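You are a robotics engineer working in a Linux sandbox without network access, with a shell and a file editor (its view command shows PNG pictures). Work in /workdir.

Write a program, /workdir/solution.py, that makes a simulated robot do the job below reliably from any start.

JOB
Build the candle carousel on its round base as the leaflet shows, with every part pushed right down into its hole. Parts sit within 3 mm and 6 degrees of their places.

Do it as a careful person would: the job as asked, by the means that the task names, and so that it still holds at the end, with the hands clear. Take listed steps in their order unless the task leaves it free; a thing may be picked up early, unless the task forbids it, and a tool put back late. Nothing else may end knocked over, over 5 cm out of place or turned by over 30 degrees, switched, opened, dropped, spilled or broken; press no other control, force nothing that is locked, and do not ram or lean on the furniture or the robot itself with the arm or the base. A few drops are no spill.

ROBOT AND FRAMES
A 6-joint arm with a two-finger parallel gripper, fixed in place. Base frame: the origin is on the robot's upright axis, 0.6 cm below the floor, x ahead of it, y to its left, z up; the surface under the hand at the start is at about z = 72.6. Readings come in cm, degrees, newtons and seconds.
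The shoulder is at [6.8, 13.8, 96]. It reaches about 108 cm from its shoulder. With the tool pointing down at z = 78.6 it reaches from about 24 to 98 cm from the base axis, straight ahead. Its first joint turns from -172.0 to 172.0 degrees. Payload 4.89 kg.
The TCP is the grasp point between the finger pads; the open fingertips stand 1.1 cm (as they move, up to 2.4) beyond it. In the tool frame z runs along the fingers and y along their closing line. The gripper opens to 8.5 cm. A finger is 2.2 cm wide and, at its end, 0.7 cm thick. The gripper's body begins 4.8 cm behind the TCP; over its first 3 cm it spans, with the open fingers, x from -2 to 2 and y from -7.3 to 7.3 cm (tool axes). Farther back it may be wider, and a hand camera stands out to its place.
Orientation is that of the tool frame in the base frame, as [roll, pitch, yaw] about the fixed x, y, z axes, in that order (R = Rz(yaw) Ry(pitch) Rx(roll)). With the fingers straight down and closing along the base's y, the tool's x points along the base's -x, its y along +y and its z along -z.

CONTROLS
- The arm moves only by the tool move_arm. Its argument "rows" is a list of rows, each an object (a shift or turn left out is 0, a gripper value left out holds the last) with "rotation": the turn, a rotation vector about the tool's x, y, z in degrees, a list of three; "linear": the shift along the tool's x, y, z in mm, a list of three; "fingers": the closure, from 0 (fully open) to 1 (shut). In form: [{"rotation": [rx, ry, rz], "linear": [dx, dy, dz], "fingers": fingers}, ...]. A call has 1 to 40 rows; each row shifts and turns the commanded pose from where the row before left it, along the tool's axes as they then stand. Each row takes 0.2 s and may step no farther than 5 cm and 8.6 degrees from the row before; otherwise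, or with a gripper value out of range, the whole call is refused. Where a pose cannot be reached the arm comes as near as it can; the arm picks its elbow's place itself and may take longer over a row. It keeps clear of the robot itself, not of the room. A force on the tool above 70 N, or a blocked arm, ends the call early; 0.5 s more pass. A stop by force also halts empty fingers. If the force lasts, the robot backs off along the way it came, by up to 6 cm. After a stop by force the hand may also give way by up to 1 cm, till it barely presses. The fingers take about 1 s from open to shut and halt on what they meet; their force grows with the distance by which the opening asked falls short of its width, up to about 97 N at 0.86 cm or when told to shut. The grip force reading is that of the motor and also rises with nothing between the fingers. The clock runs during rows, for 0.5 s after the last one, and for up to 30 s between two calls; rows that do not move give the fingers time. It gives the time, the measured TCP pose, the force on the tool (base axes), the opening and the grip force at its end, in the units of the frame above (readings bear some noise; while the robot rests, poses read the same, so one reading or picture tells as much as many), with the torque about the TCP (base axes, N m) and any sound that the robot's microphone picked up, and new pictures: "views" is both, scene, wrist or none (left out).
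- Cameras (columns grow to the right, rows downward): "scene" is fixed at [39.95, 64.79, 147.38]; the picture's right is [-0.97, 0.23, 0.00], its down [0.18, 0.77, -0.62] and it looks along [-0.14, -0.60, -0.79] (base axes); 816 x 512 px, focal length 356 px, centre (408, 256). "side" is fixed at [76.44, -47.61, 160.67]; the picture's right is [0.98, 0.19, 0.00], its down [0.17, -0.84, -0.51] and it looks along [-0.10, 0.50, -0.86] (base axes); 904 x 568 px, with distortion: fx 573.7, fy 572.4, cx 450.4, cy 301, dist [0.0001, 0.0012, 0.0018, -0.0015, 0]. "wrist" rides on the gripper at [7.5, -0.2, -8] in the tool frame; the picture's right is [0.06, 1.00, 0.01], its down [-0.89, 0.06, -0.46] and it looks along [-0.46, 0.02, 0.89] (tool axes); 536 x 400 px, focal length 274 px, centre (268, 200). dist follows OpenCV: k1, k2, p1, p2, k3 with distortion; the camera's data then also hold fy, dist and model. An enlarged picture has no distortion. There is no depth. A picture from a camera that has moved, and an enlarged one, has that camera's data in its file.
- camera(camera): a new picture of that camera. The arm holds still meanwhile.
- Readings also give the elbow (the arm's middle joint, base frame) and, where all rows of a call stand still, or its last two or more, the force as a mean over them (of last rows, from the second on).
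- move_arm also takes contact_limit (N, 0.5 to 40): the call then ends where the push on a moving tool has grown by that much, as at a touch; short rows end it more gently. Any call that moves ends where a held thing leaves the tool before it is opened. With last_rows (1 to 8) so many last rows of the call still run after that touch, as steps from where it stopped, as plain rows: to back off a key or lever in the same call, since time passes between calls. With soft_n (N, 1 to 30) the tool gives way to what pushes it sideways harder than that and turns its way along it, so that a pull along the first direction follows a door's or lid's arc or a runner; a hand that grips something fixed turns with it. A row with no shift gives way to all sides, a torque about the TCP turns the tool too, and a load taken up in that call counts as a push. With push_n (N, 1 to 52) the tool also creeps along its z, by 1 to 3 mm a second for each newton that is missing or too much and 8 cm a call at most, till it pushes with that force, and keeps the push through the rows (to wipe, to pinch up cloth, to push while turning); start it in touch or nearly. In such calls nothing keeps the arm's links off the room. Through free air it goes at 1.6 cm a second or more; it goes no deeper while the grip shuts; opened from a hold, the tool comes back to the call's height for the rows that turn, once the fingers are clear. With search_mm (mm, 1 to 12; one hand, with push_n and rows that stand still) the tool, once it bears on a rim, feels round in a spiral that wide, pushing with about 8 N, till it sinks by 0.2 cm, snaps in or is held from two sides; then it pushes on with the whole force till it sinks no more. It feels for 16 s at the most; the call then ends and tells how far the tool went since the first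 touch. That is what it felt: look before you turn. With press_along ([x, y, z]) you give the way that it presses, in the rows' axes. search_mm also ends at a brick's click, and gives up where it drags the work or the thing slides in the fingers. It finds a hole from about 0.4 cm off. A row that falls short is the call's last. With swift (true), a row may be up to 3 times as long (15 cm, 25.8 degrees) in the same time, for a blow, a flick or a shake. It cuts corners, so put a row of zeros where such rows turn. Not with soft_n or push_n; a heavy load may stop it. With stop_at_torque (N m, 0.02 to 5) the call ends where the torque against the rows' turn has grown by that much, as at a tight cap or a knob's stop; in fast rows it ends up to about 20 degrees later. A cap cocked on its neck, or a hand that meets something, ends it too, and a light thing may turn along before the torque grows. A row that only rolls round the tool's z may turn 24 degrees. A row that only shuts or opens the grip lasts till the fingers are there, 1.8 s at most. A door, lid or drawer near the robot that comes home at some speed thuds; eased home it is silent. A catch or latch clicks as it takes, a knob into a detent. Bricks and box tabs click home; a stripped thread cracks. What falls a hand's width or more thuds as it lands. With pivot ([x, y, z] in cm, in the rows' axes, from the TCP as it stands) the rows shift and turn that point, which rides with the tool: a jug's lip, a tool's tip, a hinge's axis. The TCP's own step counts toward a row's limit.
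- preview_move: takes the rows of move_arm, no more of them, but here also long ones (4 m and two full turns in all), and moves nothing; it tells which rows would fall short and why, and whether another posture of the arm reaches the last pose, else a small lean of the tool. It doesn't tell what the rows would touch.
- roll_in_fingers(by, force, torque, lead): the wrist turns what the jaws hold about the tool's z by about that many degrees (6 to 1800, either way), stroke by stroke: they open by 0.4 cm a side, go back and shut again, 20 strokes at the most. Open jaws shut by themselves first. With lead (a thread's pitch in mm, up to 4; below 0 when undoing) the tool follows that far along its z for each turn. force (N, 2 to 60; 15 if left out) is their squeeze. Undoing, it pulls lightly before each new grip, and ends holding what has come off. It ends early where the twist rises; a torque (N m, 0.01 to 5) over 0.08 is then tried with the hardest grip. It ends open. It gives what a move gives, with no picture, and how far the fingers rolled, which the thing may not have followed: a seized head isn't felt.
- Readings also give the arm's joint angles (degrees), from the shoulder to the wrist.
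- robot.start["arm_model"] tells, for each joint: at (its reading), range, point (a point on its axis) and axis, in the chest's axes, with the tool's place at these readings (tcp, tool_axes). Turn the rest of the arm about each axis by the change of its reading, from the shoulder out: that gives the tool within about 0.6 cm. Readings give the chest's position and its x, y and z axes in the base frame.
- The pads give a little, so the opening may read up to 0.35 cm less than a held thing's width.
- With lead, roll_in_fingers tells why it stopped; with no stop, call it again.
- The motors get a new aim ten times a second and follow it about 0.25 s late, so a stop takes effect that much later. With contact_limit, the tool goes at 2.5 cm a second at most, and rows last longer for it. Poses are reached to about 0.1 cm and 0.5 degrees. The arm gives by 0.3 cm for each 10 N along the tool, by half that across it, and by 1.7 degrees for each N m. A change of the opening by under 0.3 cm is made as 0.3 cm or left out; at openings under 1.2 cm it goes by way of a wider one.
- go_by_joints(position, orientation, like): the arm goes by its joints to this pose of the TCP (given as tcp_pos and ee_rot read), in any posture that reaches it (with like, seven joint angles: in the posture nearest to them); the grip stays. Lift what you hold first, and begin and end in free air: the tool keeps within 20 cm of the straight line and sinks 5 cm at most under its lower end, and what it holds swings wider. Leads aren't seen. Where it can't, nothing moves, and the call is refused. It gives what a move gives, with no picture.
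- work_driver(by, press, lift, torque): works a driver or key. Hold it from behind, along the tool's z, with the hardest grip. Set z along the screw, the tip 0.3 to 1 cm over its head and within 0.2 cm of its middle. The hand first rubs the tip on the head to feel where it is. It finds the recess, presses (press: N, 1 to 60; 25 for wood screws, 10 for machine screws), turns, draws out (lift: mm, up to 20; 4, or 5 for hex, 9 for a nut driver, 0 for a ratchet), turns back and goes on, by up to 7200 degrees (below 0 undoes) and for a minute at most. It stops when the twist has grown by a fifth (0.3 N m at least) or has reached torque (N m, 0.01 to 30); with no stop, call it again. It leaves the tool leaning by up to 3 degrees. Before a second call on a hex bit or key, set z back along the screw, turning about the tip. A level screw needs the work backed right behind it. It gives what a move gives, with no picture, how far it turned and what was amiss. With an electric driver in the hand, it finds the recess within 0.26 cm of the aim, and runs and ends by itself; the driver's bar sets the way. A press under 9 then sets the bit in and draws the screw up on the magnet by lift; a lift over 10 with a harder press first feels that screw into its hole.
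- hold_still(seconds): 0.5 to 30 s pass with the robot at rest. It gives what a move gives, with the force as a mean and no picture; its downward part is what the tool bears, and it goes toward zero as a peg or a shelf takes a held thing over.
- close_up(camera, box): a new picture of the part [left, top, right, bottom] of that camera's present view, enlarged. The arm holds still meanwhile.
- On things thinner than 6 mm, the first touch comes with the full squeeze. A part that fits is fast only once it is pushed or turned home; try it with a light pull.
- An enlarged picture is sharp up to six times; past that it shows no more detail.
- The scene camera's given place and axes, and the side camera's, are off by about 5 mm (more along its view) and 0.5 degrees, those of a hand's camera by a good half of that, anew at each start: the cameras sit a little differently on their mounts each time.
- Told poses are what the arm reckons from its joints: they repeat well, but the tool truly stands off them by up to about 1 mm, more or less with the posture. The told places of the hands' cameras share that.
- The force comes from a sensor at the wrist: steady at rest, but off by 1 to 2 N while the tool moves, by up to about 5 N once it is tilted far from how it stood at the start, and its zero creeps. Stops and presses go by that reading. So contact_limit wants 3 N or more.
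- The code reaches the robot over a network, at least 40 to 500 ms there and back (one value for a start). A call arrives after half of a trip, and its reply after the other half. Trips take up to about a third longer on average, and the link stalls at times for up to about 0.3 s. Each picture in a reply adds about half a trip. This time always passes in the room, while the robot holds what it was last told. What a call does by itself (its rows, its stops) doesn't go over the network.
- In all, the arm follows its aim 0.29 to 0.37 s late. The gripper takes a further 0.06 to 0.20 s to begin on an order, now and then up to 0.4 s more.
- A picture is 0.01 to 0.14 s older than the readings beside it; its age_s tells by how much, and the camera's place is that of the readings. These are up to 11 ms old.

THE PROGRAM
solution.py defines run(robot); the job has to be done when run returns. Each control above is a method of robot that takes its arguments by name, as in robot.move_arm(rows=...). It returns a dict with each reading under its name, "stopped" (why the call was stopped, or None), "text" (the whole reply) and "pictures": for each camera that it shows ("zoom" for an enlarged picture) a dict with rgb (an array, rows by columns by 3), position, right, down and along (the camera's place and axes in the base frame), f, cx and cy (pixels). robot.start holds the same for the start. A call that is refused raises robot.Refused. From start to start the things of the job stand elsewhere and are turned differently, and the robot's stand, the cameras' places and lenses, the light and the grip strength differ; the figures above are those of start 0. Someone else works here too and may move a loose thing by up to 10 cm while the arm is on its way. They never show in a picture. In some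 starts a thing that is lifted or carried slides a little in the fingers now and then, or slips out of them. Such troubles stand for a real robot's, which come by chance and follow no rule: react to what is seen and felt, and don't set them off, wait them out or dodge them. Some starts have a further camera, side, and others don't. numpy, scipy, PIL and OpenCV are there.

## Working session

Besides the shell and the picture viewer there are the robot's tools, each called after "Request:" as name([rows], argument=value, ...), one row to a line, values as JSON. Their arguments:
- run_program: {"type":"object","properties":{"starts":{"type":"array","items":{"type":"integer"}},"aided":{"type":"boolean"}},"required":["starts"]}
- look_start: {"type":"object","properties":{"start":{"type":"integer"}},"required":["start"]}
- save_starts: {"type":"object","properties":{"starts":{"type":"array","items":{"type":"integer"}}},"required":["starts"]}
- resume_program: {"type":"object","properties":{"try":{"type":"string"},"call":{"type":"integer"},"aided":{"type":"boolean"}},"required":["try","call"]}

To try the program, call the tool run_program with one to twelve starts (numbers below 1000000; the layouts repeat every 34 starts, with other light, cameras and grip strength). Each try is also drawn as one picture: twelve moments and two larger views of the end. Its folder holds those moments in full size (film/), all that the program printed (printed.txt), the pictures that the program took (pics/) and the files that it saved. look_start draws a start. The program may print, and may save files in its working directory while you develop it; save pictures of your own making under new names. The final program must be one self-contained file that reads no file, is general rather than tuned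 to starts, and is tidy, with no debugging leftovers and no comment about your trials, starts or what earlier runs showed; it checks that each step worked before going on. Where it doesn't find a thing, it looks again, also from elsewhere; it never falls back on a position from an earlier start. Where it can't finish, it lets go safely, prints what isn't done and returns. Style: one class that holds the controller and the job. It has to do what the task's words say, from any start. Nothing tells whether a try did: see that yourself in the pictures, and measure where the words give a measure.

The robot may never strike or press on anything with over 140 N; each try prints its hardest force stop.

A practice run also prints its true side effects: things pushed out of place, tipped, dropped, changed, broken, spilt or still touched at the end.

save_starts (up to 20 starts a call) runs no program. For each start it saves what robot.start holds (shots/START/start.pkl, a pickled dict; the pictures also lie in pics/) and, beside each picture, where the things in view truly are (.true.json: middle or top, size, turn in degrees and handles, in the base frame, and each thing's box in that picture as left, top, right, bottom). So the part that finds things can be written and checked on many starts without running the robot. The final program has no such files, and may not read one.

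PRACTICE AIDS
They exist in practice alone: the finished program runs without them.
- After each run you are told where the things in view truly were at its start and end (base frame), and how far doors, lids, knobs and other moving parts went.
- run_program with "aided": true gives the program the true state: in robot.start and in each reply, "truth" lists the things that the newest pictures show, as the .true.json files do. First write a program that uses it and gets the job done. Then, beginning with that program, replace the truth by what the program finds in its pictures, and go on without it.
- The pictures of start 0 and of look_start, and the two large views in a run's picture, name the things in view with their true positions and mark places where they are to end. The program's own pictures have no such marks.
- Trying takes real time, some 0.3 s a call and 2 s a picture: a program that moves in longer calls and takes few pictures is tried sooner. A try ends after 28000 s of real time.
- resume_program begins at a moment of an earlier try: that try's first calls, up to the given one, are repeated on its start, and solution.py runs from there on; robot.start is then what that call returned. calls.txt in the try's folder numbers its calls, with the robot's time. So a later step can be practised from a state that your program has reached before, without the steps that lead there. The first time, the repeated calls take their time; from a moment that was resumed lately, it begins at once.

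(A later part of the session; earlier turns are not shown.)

View /workdir/v/a.png

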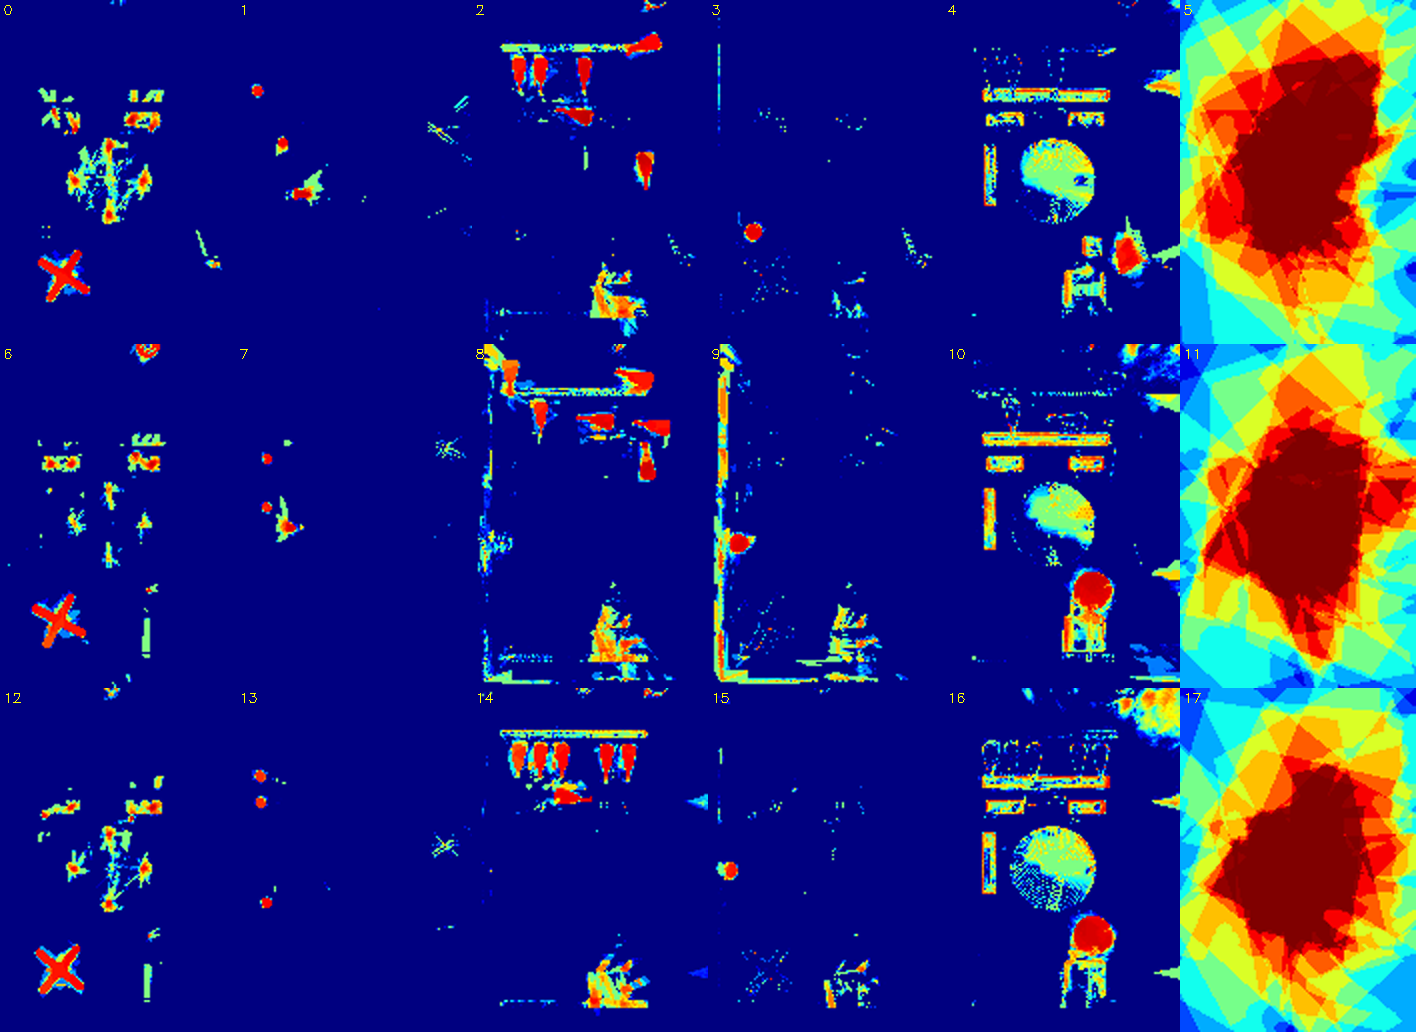

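```bash
cd /workdir && cat > ed.py <<'E'
def sub(f,*pairs):
    import glob
    f=glob.glob(f'/workdir/src/{f}*')[0] if len(f)<3 else f
    s=open(f).read()
    for a,b in zip(pairs[::2],pairs[1::2]):
        if isinstance(a,tuple):
            i=s.index(a[0]); j=s.index(a[1],i) if a[1] else len(s); s=s[:i]+b+s[j:]
        else:
            assert s.count(a)==1,(s.count(a),a); s=s.replace(a,b)
    open(f,'w').write(s)
E
python3 - <<'E'
from ed import sub
sub('e',('    alike = {','    maps = []'),'''    alike = {"wood": ("wood", "brown", "brass", "red"), "brown": ("wood", "brown", "brass", "red"),
             "white": ("white", "wood"), "red": ("red", "brass"), "green": ("green",)}
''','0 if other in alike[name] else np.maximum(value, 0), value)','0 if other in ("print", *alike[name]) else np.maximum(value, value / 2), value)',
'count[inside] += np.abs(value)','count[inside] += np.maximum(np.abs(value), 0.25)',
'min(len(views) / 4, 1.0)','min(len(views) / 8, 1.0)')
sub('b','np.linspace(-24.5, 42, 20), np.linspace(-39, 46, 24)','np.linspace(-23, 42, 20), np.linspace(-37, 46, 24)')
E
python3 -m cProfile -s tottime q8.py 1 012_start17 | head -50 | cut -c1-170
```

```text
cross 0.61 [0.38 0.43 0.41 0.35 0.43]
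cross 0.53 [0.29 0.37 0.34 0.25 0.33]
cross 0.51 [0.31 0.37 0.27 0.3  0.28]
cross 0.5 [0.3  0.31 0.25 0.35 0.29]
cross 0.52 [0.33 0.3  0.24 0.31 0.27]
turntable 0.48 [0.83 0.25 0.26 0.24 0.25]
tree 0.43 [0.65 0.68 0.47 0.68 0.38]
tree 0.46 [0.31 0.33 0.3  0.31 0.31]
tree 0.43 [0.66 0.65 0.66 0.34 0.35]
tree 0.44 [0.29 0.33 0.3  0.32 0.27]
pillar 0.46 [0.37 0.37 0.34 0.35 0.35 0.32 0.3  0.27 0.34 0.36]
pillar 0.49 [0.22 0.21 0.24 0.23 0.22 0.2  0.23 0.22 0.22 0.21]
pillar 0.58 [0.3  0.3  0.3  0.24 0.28 0.25 0.25 0.22 0.27 0.27]
pillar 0.42 [0.29 0.27 0.25 0.23 0.28 0.27 0.31 0.29 0.33 0.31]
pillar 0.4 [0.22 0.22 0.21 0.22 0.22 0.21 0.23 0.22 0.22 0.22]
pillar 0.41 [0.38 0.36 0.36 0.37 0.37 0.37 0.37 0.35 0.37 0.38]
pillar 0.58 [0.29 0.29 0.29 0.24 0.28 0.24 0.28 0.3  0.25 0.26]
pillar 0.43 [0.26 0.32 0.29 0.3  0.34 0.3  0.25 0.24 0.26 0.28]
candle 0.89 [0.51 0.36 0.5  0.49 0.61 0.52 0.6  0.58 0.59 0.61]
candle 0.86 [0.46 0.44 0.48 0.48 0.45 0.43 0.55 0.54 0.47 0.56]
candle 0.85 [0.5  0.47 0.46 0.48 0.43 0.44 0.43 0.43 0.43 0.43]
candle 0.85 [0.49 0.45 0.47 0.47 0.49 0.48 0.45 0.45 0.45 0.46]
candle 0.78 [0.46 0.45 0.45 0.47 0.35 0.38 0.35 0.38 0.44 0.44]
candle 0.74 [0.91 0.93 0.89 0.89 0.93 0.91 0.91 0.9  0.89 0.9 ]
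candle 0.74 [0.9  0.92 0.89 0.89 0.92 0.91 0.98 0.95 0.89 0.9 ]
candle 0.78 [0.47 0.45 0.41 0.43 0.47 0.47 0.46 0.46 0.37 0.39]
vane 0.62 [1.01 0.97 0.97 1.01 0.45 0.46 0.35 0.39 0.46 0.45]
vane 0.59 [0.92 0.87 0.93 0.87 0.93 0.87 0.87 0.93 0.87 0.93]
vane 0.66 [0.34 0.32 0.33 0.32 0.35 0.34 0.31 0.34 0.28 0.25]
vane 0.61 [0.92 0.86 0.87 0.92 0.92 0.87 0.92 0.87 0.87 0.92]
vane 0.61 [0.84 0.83 0.83 0.84 0.83 0.84 0.84 0.83 0.25 0.23]
vane 0.7 [0.92 0.81 0.92 0.81 0.81 0.92 0.46 0.81 0.81 0.92]
vane 0.64 [0.33 0.31 0.34 0.32 0.32 0.33 0.35 0.34 0.36 0.32]
vane 0.25 [0.19 0.17 0.16 0.13 0.19 0.13 0.2  0.16 0.17 0.14]
vane 0.42 [0.25 0.29 0.28 0.29 0.27 0.26 0.3  0.3  0.26 0.3 ]
vane 0.51 [0.22 0.19 0.22 0.21 0.21 0.18 0.21 0.22 0.21 0.19]
hub 0.64 [0.4  0.41 0.36 0.38 0.42 0.4  0.41 0.39 0.38 0.36]
hub 0.64 [0.39 0.39 0.38 0.4  0.36 0.39 0.39 0.4  0.42 0.4 ]
hub 0.18 [0.17 0.22 0.23 0.23 0.13 0.11 0.15 0.15]
hub 0.18 [0.17 0.22 0.23 0.23 0.13 0.11 0.15 0.15]
hub 0.18 [0.17 0.22 0.23 0.23 0.13 0.11 0.15 0.15]
012_start17 11 142s worst 0.09  BAD tree 13.8 BAD pillar 99.0 BAD pillar 99.0 BAD pillar 99.0 BAD pillar 99.0 BAD cross 99.0 BAD candle 19.5 BAD candle 14.3 BAD hub 99.0 
         113622083 function calls (113605572 primitive calls) in 143.007 seconds

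   Ordered by: internal time

   ncalls  tottime  percall  cumtime  percall filename:lineno(function)
   179189   37.280    0.000   76.136    0.000 a_geometry.py:221(distance_to)
     1430   17.717    0.012   19.081    0.013 e_finding.py:106(evidence)
  1315921    7.257    0.000    7.257    0.000 {method 'reduce' of 'numpy.ufunc' objects}
```

```bash
cd /workdir && ls -la . src runs | head -100 && wc -l src/*.py && cat src/a_geometry.py src/b_things.py
```

```text
.:
total 208
drwxr-xr-x  8 agent agent  4096 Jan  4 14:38 .
drwxr-xr-x 22 root  root   4096 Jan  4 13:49 ..
-rw-r--r--  1 agent agent   384 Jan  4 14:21 M0.npy
-rw-r--r--  1 agent agent  1302 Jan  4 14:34 base.py
-rw-r--r--  1 agent agent  4007 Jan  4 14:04 cal0.py
-rw-r--r--  1 agent agent  1172 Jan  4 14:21 d1.py
-rw-r--r--  1 agent agent   902 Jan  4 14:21 d2.py
-rw-r--r--  1 agent agent  1020 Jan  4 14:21 d3.py
-rw-r--r--  1 agent agent  3852 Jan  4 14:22 d4.py
-rw-r--r--  1 agent agent  2250 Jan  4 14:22 d5.py
-rw-r--r--  1 agent agent   950 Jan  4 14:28 dev_survey.py
-rw-r--r--  1 agent agent  4236 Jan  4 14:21 dims.py
-rw-r--r--  1 agent agent  2049 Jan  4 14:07 dv.py
-rw-r--r--  1 agent agent   381 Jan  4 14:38 ed.py
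-rw-r--r--  1 agent agent   192 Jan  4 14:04 h_0.npy
-rw-r--r--  1 agent agent   192 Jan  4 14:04 h_34.npy
-rw-r--r--  1 agent agent  1589 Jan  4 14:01 lay.py
-rw-r--r--  1 agent agent  4430 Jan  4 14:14 lib0.py
-rw-r--r--  1 agent agent   638 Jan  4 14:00 mont.py
drwxr-xr-x  2 agent agent  4096 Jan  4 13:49 pics
-rw-r--r--  1 agent agent  1015 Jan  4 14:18 q1.py
-rw-r--r--  1 agent agent   281 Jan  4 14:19 q2.py
-rw-r--r--  1 agent agent   835 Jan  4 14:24 q3.py
-rw-r--r--  1 agent agent   700 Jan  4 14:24 q4.py
-rw-r--r--  1 agent agent   509 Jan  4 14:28 q5.py
-rw-r--r--  1 agent agent  1718 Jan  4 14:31 q6.py
-rw-r--r--  1 agent agent   862 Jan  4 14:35 q7.py
-rw-r--r--  1 agent agent  1239 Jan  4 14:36 q8.py
-rw-r--r--  1 agent agent   854 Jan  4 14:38 q9.py
drwxr-xr-x 22 agent agent  4096 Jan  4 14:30 runs
drwxr-xr-x 39 agent agent  4096 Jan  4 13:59 shots
-rw-r--r--  1 agent agent 44729 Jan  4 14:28 solution.py
drwxr-xr-x  2 agent agent  4096 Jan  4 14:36 src
drwxr-xr-x  3 agent agent  4096 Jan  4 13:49 start0
-rw-r--r--  1 agent agent   208 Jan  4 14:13 t1.py
-rw-r--r--  1 agent agent   835 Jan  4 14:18 t2.py
-rw-r--r--  1 agent agent   789 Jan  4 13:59 tools_sum.py
-rw-r--r--  1 agent agent  6116 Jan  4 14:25 trays.pkl
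drwxr-xr-x  2 agent agent  4096 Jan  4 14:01 v

runs:
total 88
drwxr-xr-x 22 agent agent 4096 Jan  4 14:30 .
drwxr-xr-x  8 agent agent 4096 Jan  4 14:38 ..
drwxr-xr-x  3 agent agent 4096 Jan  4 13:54 002_start1
drwxr-xr-x  4 agent agent 4096 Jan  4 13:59 004_start0
drwxr-xr-x  4 agent agent 4096 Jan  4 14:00 005_start0
drwxr-xr-x  4 agent agent 4096 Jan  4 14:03 006_start0
drwxr-xr-x  4 agent agent 4096 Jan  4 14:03 006_start34
drwxr-xr-x  4 agent agent 4096 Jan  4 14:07 007_start0
drwxr-xr-x  4 agent agent 4096 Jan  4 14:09 008_start0
drwxr-xr-x  4 agent agent 4096 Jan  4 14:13 009_start0
drwxr-xr-x  4 agent agent 4096 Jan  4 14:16 010_start0
drwxr-xr-x  4 agent agent 4096 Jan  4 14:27 011_start0
drwxr-xr-x  4 agent agent 4096 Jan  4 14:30 012_start13
drwxr-xr-x  4 agent agent 4096 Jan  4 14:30 012_start15
drwxr-xr-x  4 agent agent 4096 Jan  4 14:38 012_start17
drwxr-xr-x  4 agent agent 4096 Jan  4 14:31 012_start2
drwxr-xr-x  4 agent agent 4096 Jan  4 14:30 012_start22
drwxr-xr-x  4 agent agent 4096 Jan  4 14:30 012_start26
drwxr-xr-x  4 agent agent 4096 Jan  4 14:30 012_start28
drwxr-xr-x  4 agent agent 4096 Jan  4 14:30 012_start31
drwxr-xr-x  4 agent agent 4096 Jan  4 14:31 012_start6
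drwxr-xr-x  4 agent agent 4096 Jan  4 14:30 012_start7

src:
total 76
drwxr-xr-x 2 agent agent  4096 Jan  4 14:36 .
drwxr-xr-x 8 agent agent  4096 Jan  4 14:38 ..
-rw-r--r-- 1 agent agent 11915 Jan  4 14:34 a_geometry.py
-rw-r--r-- 1 agent agent  4648 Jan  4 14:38 b_things.py
-rw-r--r-- 1 agent agent  7685 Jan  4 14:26 c_arm.py
-rw-r--r-- 1 agent agent  8475 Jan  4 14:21 d_vision.py
-rw-r--r-- 1 agent agent 13869 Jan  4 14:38 e_finding.py
-rw-r--r-- 1 agent agent  8721 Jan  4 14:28 m_controller.py
  272 src/a_geometry.py
   67 src/b_things.py
  146 src/c_arm.py
  138 src/d_vision.py
  247 src/e_finding.py
  158 src/m_controller.py
 1028 total
"""Builds the candle carousel: turntable, trees, pillars, cross, candles, hub and vanes, in the leaflet's order.

Every thing is a small solid model. Its pose comes from fitting the model's edges to hand-camera pictures, and
grips and ways are chosen by their clearance in the same models. Lengths are in cm, poses are 4 x 4 matrices.
"""
from functools import lru_cache
from itertools import product
from types import SimpleNamespace as Record

import cv2
import numpy as np
from scipy import ndimage
from scipy.spatial.transform import Rotation

X, Y, Z = np.eye(3)


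# ---------------------------------------------------------------- poses

def unit(v):
    return v / np.maximum(np.linalg.norm(v, axis=-1, keepdims=True), 1e-12)


def pose(rotation=np.eye(3), place=(0, 0, 0)):
    rotation, place = np.asarray(rotation), np.asarray(place)
    out = np.zeros(np.broadcast_shapes(rotation.shape[:-2], place.shape[:-1]) + (4, 4))
    out[..., :3, :3], out[..., :3, 3], out[..., 3, 3] = rotation, place, 1
    return out


def shift(place):
    return pose(place=place)


def spin(vector):
    """The rotation matrix of a rotation vector in radians."""
    vector = np.asarray(vector, float)
    return Rotation.from_rotvec(vector.reshape(-1, 3)).as_matrix().reshape(vector.shape[:-1] + (3, 3))


def turn(axis, degrees):
    return pose(spin(np.radians(degrees)[..., None] * axis))


def rotvec(matrix):
    return Rotation.from_matrix(matrix[..., :3, :3]).as_rotvec()


def inv(at):
    back = np.swapaxes(at[..., :3, :3], -1, -2)
    return pose(back, -(back @ at[..., :3, 3:])[..., 0])


def put(at, points):
    """Points of a thing's own frame, in the frame in which the thing stands at that pose (or those poses)."""
    points = np.asarray(points, float)
    if points.ndim == 1:
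        return at[..., :3, :3] @ points + at[..., :3, 3]
    return points @ np.swapaxes(at[..., :3, :3], -1, -2) + at[..., None, :3, 3]


def about(point, motion):
    return shift(point) @ motion @ shift(-np.asarray(point))


def swing(a, b):
    """The least rotation that takes direction a to direction b."""
    a, b = unit(a), unit(b)
    axis = np.cross(a, b)
    return pose(spin(unit(axis) * np.arctan2(np.linalg.norm(axis, axis=-1), np.sum(a * b, -1))[..., None]))


def angle(a, b):
    return np.degrees(np.arccos(np.clip(np.sum(unit(a) * unit(b), -1), -1, 1)))


def wrap(degrees):
    return (degrees + 180) % 360 - 180


def ring(radius, count, start=0.0, z=0.0):
    a = np.radians(start + np.arange(count) * 360 / count)
    return np.stack([radius * np.cos(a), radius * np.sin(a), np.full(count, z)], 1)


# ---------------------------------------------------------------- solids

EDGE_STEP = 0.12
FOLD, RIDGE, ROUND, RIM = range(4)


def edge_rows(start, end, first, second, sort, step=EDGE_STEP):
    """Samples along straight edges: point, direction, the normals of the two faces, sort of edge, length."""
    rows = []
    for a, b, n, m in zip(*np.broadcast_arrays(start, end, first, second)):
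        length = np.linalg.norm(b - a)
        count = int(length / step + 0.937) or 1
        points = a + (b - a) * (np.arange(count)[:, None] + 0.5) / count
        rows.append(np.hstack([points, np.tile([*(b - a) / length, *n, *m, sort, length / count], (count, 1))]))
    return np.vstack(rows)


def outline_distance(outline, cell=0.025, border=1.0):
    """A function that gives the signed distance of points of a plane from a polygon."""
    low = outline.min(0) - border
    size = np.ceil((outline.max(0) + border - low) / cell).astype(int)
    grid = np.stack(np.meshgrid(*map(np.arange, size), indexing="ij"), -1) * cell + low
    nearest, inside = np.full(size, np.inf), np.zeros(size, bool)
    for a, b in zip(outline, np.roll(outline, -1, 0)):
        along = np.clip((grid - a) @ (b - a) / max((b - a) @ (b - a), 1e-12), 0, 1)
        nearest = np.minimum(nearest, np.linalg.norm(grid - a - along[..., None] * (b - a), axis=-1))
        if a[1] != b[1]:
            crossing = a[0] + (grid[..., 1] - a[1]) * (b[0] - a[0]) / (b[1] - a[1])
            inside ^= ((a[1] > grid[..., 1]) != (b[1] > grid[..., 1])) & (grid[..., 0] < crossing)
    table = np.where(inside, -nearest, nearest)

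    def distance(u, v):
        u, v = (u - low[0]) / cell, (v - low[1]) / cell
        i, j = np.clip(u, 0, size[0] - 1), np.clip(v, 0, size[1] - 1)
        return table[(i + 0.5).astype(int), (j + 0.5).astype(int)] + cell * np.hypot(u - i, v - j)
    return distance


def solid(colour, distance, edges, at):
    at = np.eye(4) if at is None else at
    back = inv(at)
    edges[:, :3] = put(at, edges[:, :3])
    edges[:, 3:12] = (edges[:, 3:12].reshape(-1, 3) @ at[:3, :3].T).reshape(-1, 9)
    return Record(colour=colour, distance=lambda p: distance(put(back, p)), edges=edges,
                  skin=spread_out(edges[:, :3], 200), low=edges[:, :3].min(0), high=edges[:, :3].max(0))


def turned(colour, profile, at=None):
    """A body of revolution; the profile lists (radius, height) from the foot to the top."""
    profile = np.array(profile, float)
    whole = np.vstack([[0, profile[0, 1]], profile, [0, profile[-1, 1]]])
    normals = unit(np.diff(whole, axis=0)[:, ::-1] * [1, -1])
    count = int(np.clip(profile[:, 0].max() * 20, 40, 120)) // 4 * 4
    spokes, between = ring(1, count), ring(1, count, 180 / count)
    circles = [r * spokes + z * Z for r, z in profile]
    edges = []
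    for i, circle in enumerate(circles):
        below, above = normals[i], normals[i + 1]
        convex, sharp = below[0] * above[1] > below[1] * above[0], below @ above < 0.82
        if convex or sharp:
            edges.append(edge_rows(circle, np.roll(circle, -1, 0), below[0] * between + below[1] * Z,
                                   above[0] * between + above[1] * Z,
                                   FOLD if not convex else RIDGE if sharp else ROUND, 1.0))
        if i + 1 < len(circles) and abs(above[0]) > 0.05:
            faces = above[0] * between + above[1] * Z
            edges.append(edge_rows(circle, circles[i + 1], faces, np.roll(faces, 1, 0), ROUND))
    flat = lru_cache(None)(lambda: outline_distance(np.vstack([profile, profile[::-1] * [-1, 1]])))
    return solid(colour, lambda p: flat()(np.hypot(p[:, 0], p[:, 1]), p[:, 2]), np.vstack(edges), at)


def slab(colour, outline, bottom, top, at=None, flat=None, step=EDGE_STEP):
    """A convex outline, anticlockwise, drawn out between two heights."""
    outline = np.array(outline, float)
    lower, upper = (np.c_[outline, np.full(len(outline), z)] for z in (bottom, top))
    sides = unit(np.cross(np.roll(lower, -1, 0) - lower, Z))
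    edges = [edge_rows(lower, np.roll(lower, -1, 0), -Z, sides, RIDGE, step),
             edge_rows(upper, np.roll(upper, -1, 0), Z, sides, RIDGE, step),
             edge_rows(lower, upper, sides, np.roll(sides, 1, 0), RIDGE if len(outline) == 4 else ROUND, step)]
    table = lru_cache(None)(lambda: flat or outline_distance(outline))

    def distance(p):
        return corner_distance(table()(p[:, 0], p[:, 1]), np.maximum(bottom - p[:, 2], p[:, 2] - top))
    return solid(colour, distance, np.vstack(edges), at)


def corner_distance(a, b):
    return np.hypot(np.maximum(a, 0), np.maximum(b, 0)) + np.minimum(np.maximum(a, b), 0)


def box(colour, x0, x1, y0, y1, z0, z1, at=None):
    return slab(colour, [(x0, y0), (x1, y0), (x1, y1), (x0, y1)], z0, z1, at,
                lambda x, y: corner_distance(np.maximum(x0 - x, x - x1), np.maximum(y0 - y, y - y1)),
                max(EDGE_STEP, max(x1 - x0, y1 - y0, z1 - z0) / 50))


def rounded(corners):
    """An outline from corners (x, y, radius)."""
    corners, points = np.array(corners, float), []
    for before, (*corner, radius), after in zip(np.roll(corners, 1, 0), corners, np.roll(corners, -1, 0)):
        a, b = unit(before[:2] - corner), unit(after[:2] - corner)
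        half = np.arccos(a @ b) / 2
        centre = corner + unit(a + b) * radius / np.sin(half)
        first, last = (corner + side * radius / np.tan(half) - centre for side in (a, b))
        points += [centre + radius * unit(first + (last - first) * t) for t in np.linspace(0, 1, 7 if radius else 1)]
    return points


def rim(outline, facing=Z):
    """The edge of a hole in a face."""
    following = np.roll(outline, -1, 0)
    walls = unit(np.cross(Z, following - outline))
    return edge_rows(outline, following, facing, walls, RIM)


def shape(solids, holes=()):
    """Solids and the rims of holes, joined into one."""
    edges = np.vstack([np.c_[s.edges, np.full(len(s.edges), COLOURS.index(s.colour))] for s in solids]
                      + [np.c_[hole, np.zeros(len(hole))] for hole in holes])
    points = edges[:, :3]
    middle = (points.min(0) + points.max(0)) / 2
    return Record(solids=solids, scale=1.0, middle=middle, radius=np.linalg.norm(points - middle, axis=1).max() + 0.2,
                  skin=spread_out(points, 160), points=points, along=edges[:, 3:6], first=edges[:, 6:9],
                  second=edges[:, 9:12], sort=edges[:, 12].astype(int), length=edges[:, 13],
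                  colour=edges[:, 14].astype(int))


def spread_out(points, count):
    """So many of the points, each as far as can be from those before it."""
    gaps, chosen = np.linalg.norm(points - points.mean(0), axis=1) + 1e3, []
    for _ in range(count):
        chosen.append(points[gaps.argmax()])
        gaps = np.minimum(gaps, np.linalg.norm(points - chosen[-1], axis=1))
    return np.array(chosen)


def distance_to(things, points, limit):
    """Signed distances of points from the nearest of the things; exact up to the limit."""
    flat = points.reshape(-1, 3)
    limit = np.broadcast_to(limit, points.shape[:-1]).ravel()
    nearest = limit.astype(float)
    if not len(flat):
        return nearest.reshape(points.shape[:-1])
    low, high, most = flat.min(0), flat.max(0), limit.max()
    squares = np.einsum("ij,ij->i", flat, flat)
    for thing in things:
        form = thing.shape
        middle = put(thing.pose, form.middle)
        if np.linalg.norm(middle - np.clip(middle, low, high)) > form.radius + most:
            continue
        near = np.flatnonzero(squares - flat @ (2 * middle) + middle @ middle < (form.radius + limit) ** 2)
        own = (flat[near] - thing.pose[:3, 3]) @ thing.pose[:3, :3] / form.scale
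        (x, y, z), margin = own.T.copy(), limit[near] / form.scale
        for s in form.solids:
            outside = np.maximum(s.low[2] - z, z - s.high[2])
            for column, axis in ((x, 0), (y, 1)):
                outside = np.maximum(outside, np.maximum(s.low[axis] - column, column - s.high[axis]))
            close = np.flatnonzero(outside < margin)
            if len(close):
                nearest[near[close]] = np.minimum(nearest[near[close]], s.distance(own[close]) * form.scale)
    return nearest.reshape(points.shape[:-1])


def in_sight(things, points, eye):
    """Which of the points can be seen from the eye, past the things."""
    way = eye - points
    length = np.linalg.norm(way, axis=1)
    way /= length[:, None]
    gone, seen = np.full(len(points), 0.15), np.ones(len(points), bool)
    going = np.arange(len(points))
    for step in range(22):
        free = distance_to(things, points[going] + way[going] * gone[going, None], 3.0)
        seen[going[free < 0]] = False
        gone[going] += np.maximum(free, 0) + 0.12 + 0.02 * step
        going = going[(free >= 0) & (gone[going] < length[going] - 1)]
        if not len(going):
            break
    return seen


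def resized(form, factor):
    lengths = ("scale", "middle", "radius", "skin", "points", "length")
    return Record(**{**vars(form), **{name: getattr(form, name) * factor for name in lengths}})


def apart(form, a, b):
    """How far a thing's points move at the most between two poses."""
    return np.linalg.norm(put(a, form.skin[:24]) - put(b, form.skin[:24]), axis=-1).max(-1)


# ---------------------------------------------------------------- the things of the job, at their nominal size

COLOURS = ("dark", "blue", "wood", "brown", "red", "green", "white", "brass", "steel")
ORDER = {"turntable": 1, "tree": 3, "pillar": 4, "cross": 1, "candle": 4, "hub": 1, "vane": 6}
TABLE, BASE_TOP, BOSS_TOP, CUP_TOP, DISC_TOP, HUB_TOP = -0.87, 1.6, 2.25, 3.33, 2.08, 2.65
PILLAR_HOLES, CUPS, TREE_HOLES = ring(6.8, 4, 45, BASE_TOP), ring(9, 4, 0, CUP_TOP), ring(3.2, 3, 0, DISC_TOP)
SLOTS = turn(Z, np.arange(6) * 60) @ shift([1.55, 0, HUB_TOP])
BLADE, LEAFLET_LEAN = shift(0.6 * Z) @ turn(X, 30), turn(Y, 28)
TABLE_TOP = np.array(list(product(np.linspace(-23, 42, 20), np.linspace(-37, 46, 24), [TABLE])))


@lru_cache(None)
def model(kind):
    if kind == "tray":
        cup = [(1.1, BASE_TOP), (1.7, 1.83), (1.04, 1.86), (1.04, 3.0), (1.12, CUP_TOP)]
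        return shape([box("blue", -21, 17, -36.45, 36.45, TABLE, 0),
                      box("red", -21, 17, 34.75, 35.9, 0, 1.58), box("red", -21, 17, -35.9, -34.75, 0, 1.58),
                      box("wood", -18.1, -15.35, -6.25, 9.25, 0, 1.0), box("wood", -17.2, -8.2, 14.7, 17.7, 0, 1.4),
                      box("wood", 4.3, 13.3, 14.7, 17.7, 0, 1.4), box("wood", -18.4, 14.5, 21.57, 23.95, 0, 2.2),
                      box("wood", 3.4, 13.27, -33.45, -24.4, 0, 1.6), box("wood", 8.3, 12.7, -19.55, -15.2, 0, 1.6),
                      turned("brown", [(10.8, 0), (10.96, 0.15), (10.96, 1.45), (10.9, BASE_TOP)]),
                      turned("brass", [(1.58, BASE_TOP), (1.5, BOSS_TOP)])]
                     + [turned("brass", cup, shift(place)) for place in ring(9, 4)],
                     [rim(ring(0.66, 32) + hole) for hole in PILLAR_HOLES]
                     + [rim(ring(0.835, 32) + hole) for hole in CUPS] + [rim(ring(0.455, 24, 0, BOSS_TOP))])
    if kind == "unseen":
        return shape([box("dark", -25, 26, -40, 42, 0, 20.5)])
    if kind == "room":
        return shape([box("dark", -28, 60, -44, 90, -6, TABLE), box("dark", -30, 40, 49, 90, TABLE, 55),
                      box("dark", -30, 50, -90, -46, -6, 18)])
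    if kind == "leaflet":
        return shape([box("white", 0, 0.2, -21.1, 21.1, 0, 31.2, LEAFLET_LEAN)])
    if kind == "turntable":
        return shape([turned("white", [(4.99, 1.32), (4.99, DISC_TOP)]),
                      turned("steel", [(0.1, 0), (0.295, 0.4), (0.295, 19.6), (0.1, 20)]),
                      turned("red", [(0.5, 8.3), (0.8, 8.68), (0.8, 11.08), (0.5, 11.5)])],
                     [rim(ring(0.395, 24) + hole) for hole in TREE_HOLES])
    if kind == "tree":
        return shape([turned("green", [(1.3, 1.3), (1.3, 2.2), (0.82, 2.7), (1.0, 2.7), (1.0, 3.6), (0.55, 4.1),
                                       (0.7, 4.1), (0.7, 4.73), (0.05, 6.12)]),
                      turned("wood", [(0.2, 0), (0.35, 0.2), (0.35, 0.7)]), turned("brown", [(0.74, 0.7), (0.74, 1.3)])])
    if kind == "pillar":
        return shape([turned("wood", [(0.42, 0), (0.6, 0.3), (0.6, 1.3), (1.12, 1.3), (1.12, 2.1), (0.75, 2.8),
                                      (0.9, 3.4), (0.75, 4), (0.9, 4.7), (0.9, 11.25), (0.74, 12), (0.91, 12.6),
                                      (0.72, 13.2), (0.9, 13.6), (0.9, 14.3), (0.4, 14.3), (0.4, 15.5), (0.13, 16)])])
    if kind == "cross":
        bar = rounded([(-8, -1.09, 0.82), (8, -1.09, 0.82), (8, 1.09, 0.82), (-8, 1.09, 0.82)])
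        return shape([slab("red", bar, 0.03, 0.97, turn(Z, yaw)) for yaw in (0, 90)],
                     [rim(ring(0.467, 24) + hole) for hole in ring(6.8, 4, 0, 0.97)] + [rim(ring(0.357, 24, 0, 0.97))])
    if kind == "candle":
        return shape([turned("red", [(0.58, 0), (0.7, 0.15), (0.7, 7.22), (0.25, 8)]),
                      turned("white", [(0.06, 8), (0.06, 8.75)])])
    if kind == "hub":
        mouth = [(-0.418, -0.318, 0), (0.418, -0.318, 0), (0.418, 0.318, 0), (-0.418, 0.318, 0)]
        return shape([turned("brown", [(2.2, 0), (2.36, 0.15), (2.36, HUB_TOP)]),
                      turned("brass", [(0.41, HUB_TOP), (0.59, 3.1), (0.545, 3.42), (0.09, 4.2)])],
                     [rim(put(slot, mouth)) for slot in SLOTS])
    blade = rounded([(3.4, -1.1, 0), (9.8, -2.6, 1.2), (9.8, 2.6, 1.2), (3.4, 1.1, 0)])
    peg = [(-0.3, 0), (-0.3, -1.1), (-0.18, -1.3), (0.18, -1.3), (0.3, -1.1), (0.3, 0)]
    return shape([slab("wood", blade, -0.13, 0.13, BLADE), box("wood", -0.395, 4.2, -0.395, 0.395, 0.015, 1.185),
                  slab("wood", peg, -0.395, 0.395, pose(np.stack([Y, Z, X], 1)))])


def thing_at(kind, at, scale=1.0):
    return Record(kind=kind, shape=resized(model(kind), scale), pose=at)
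```

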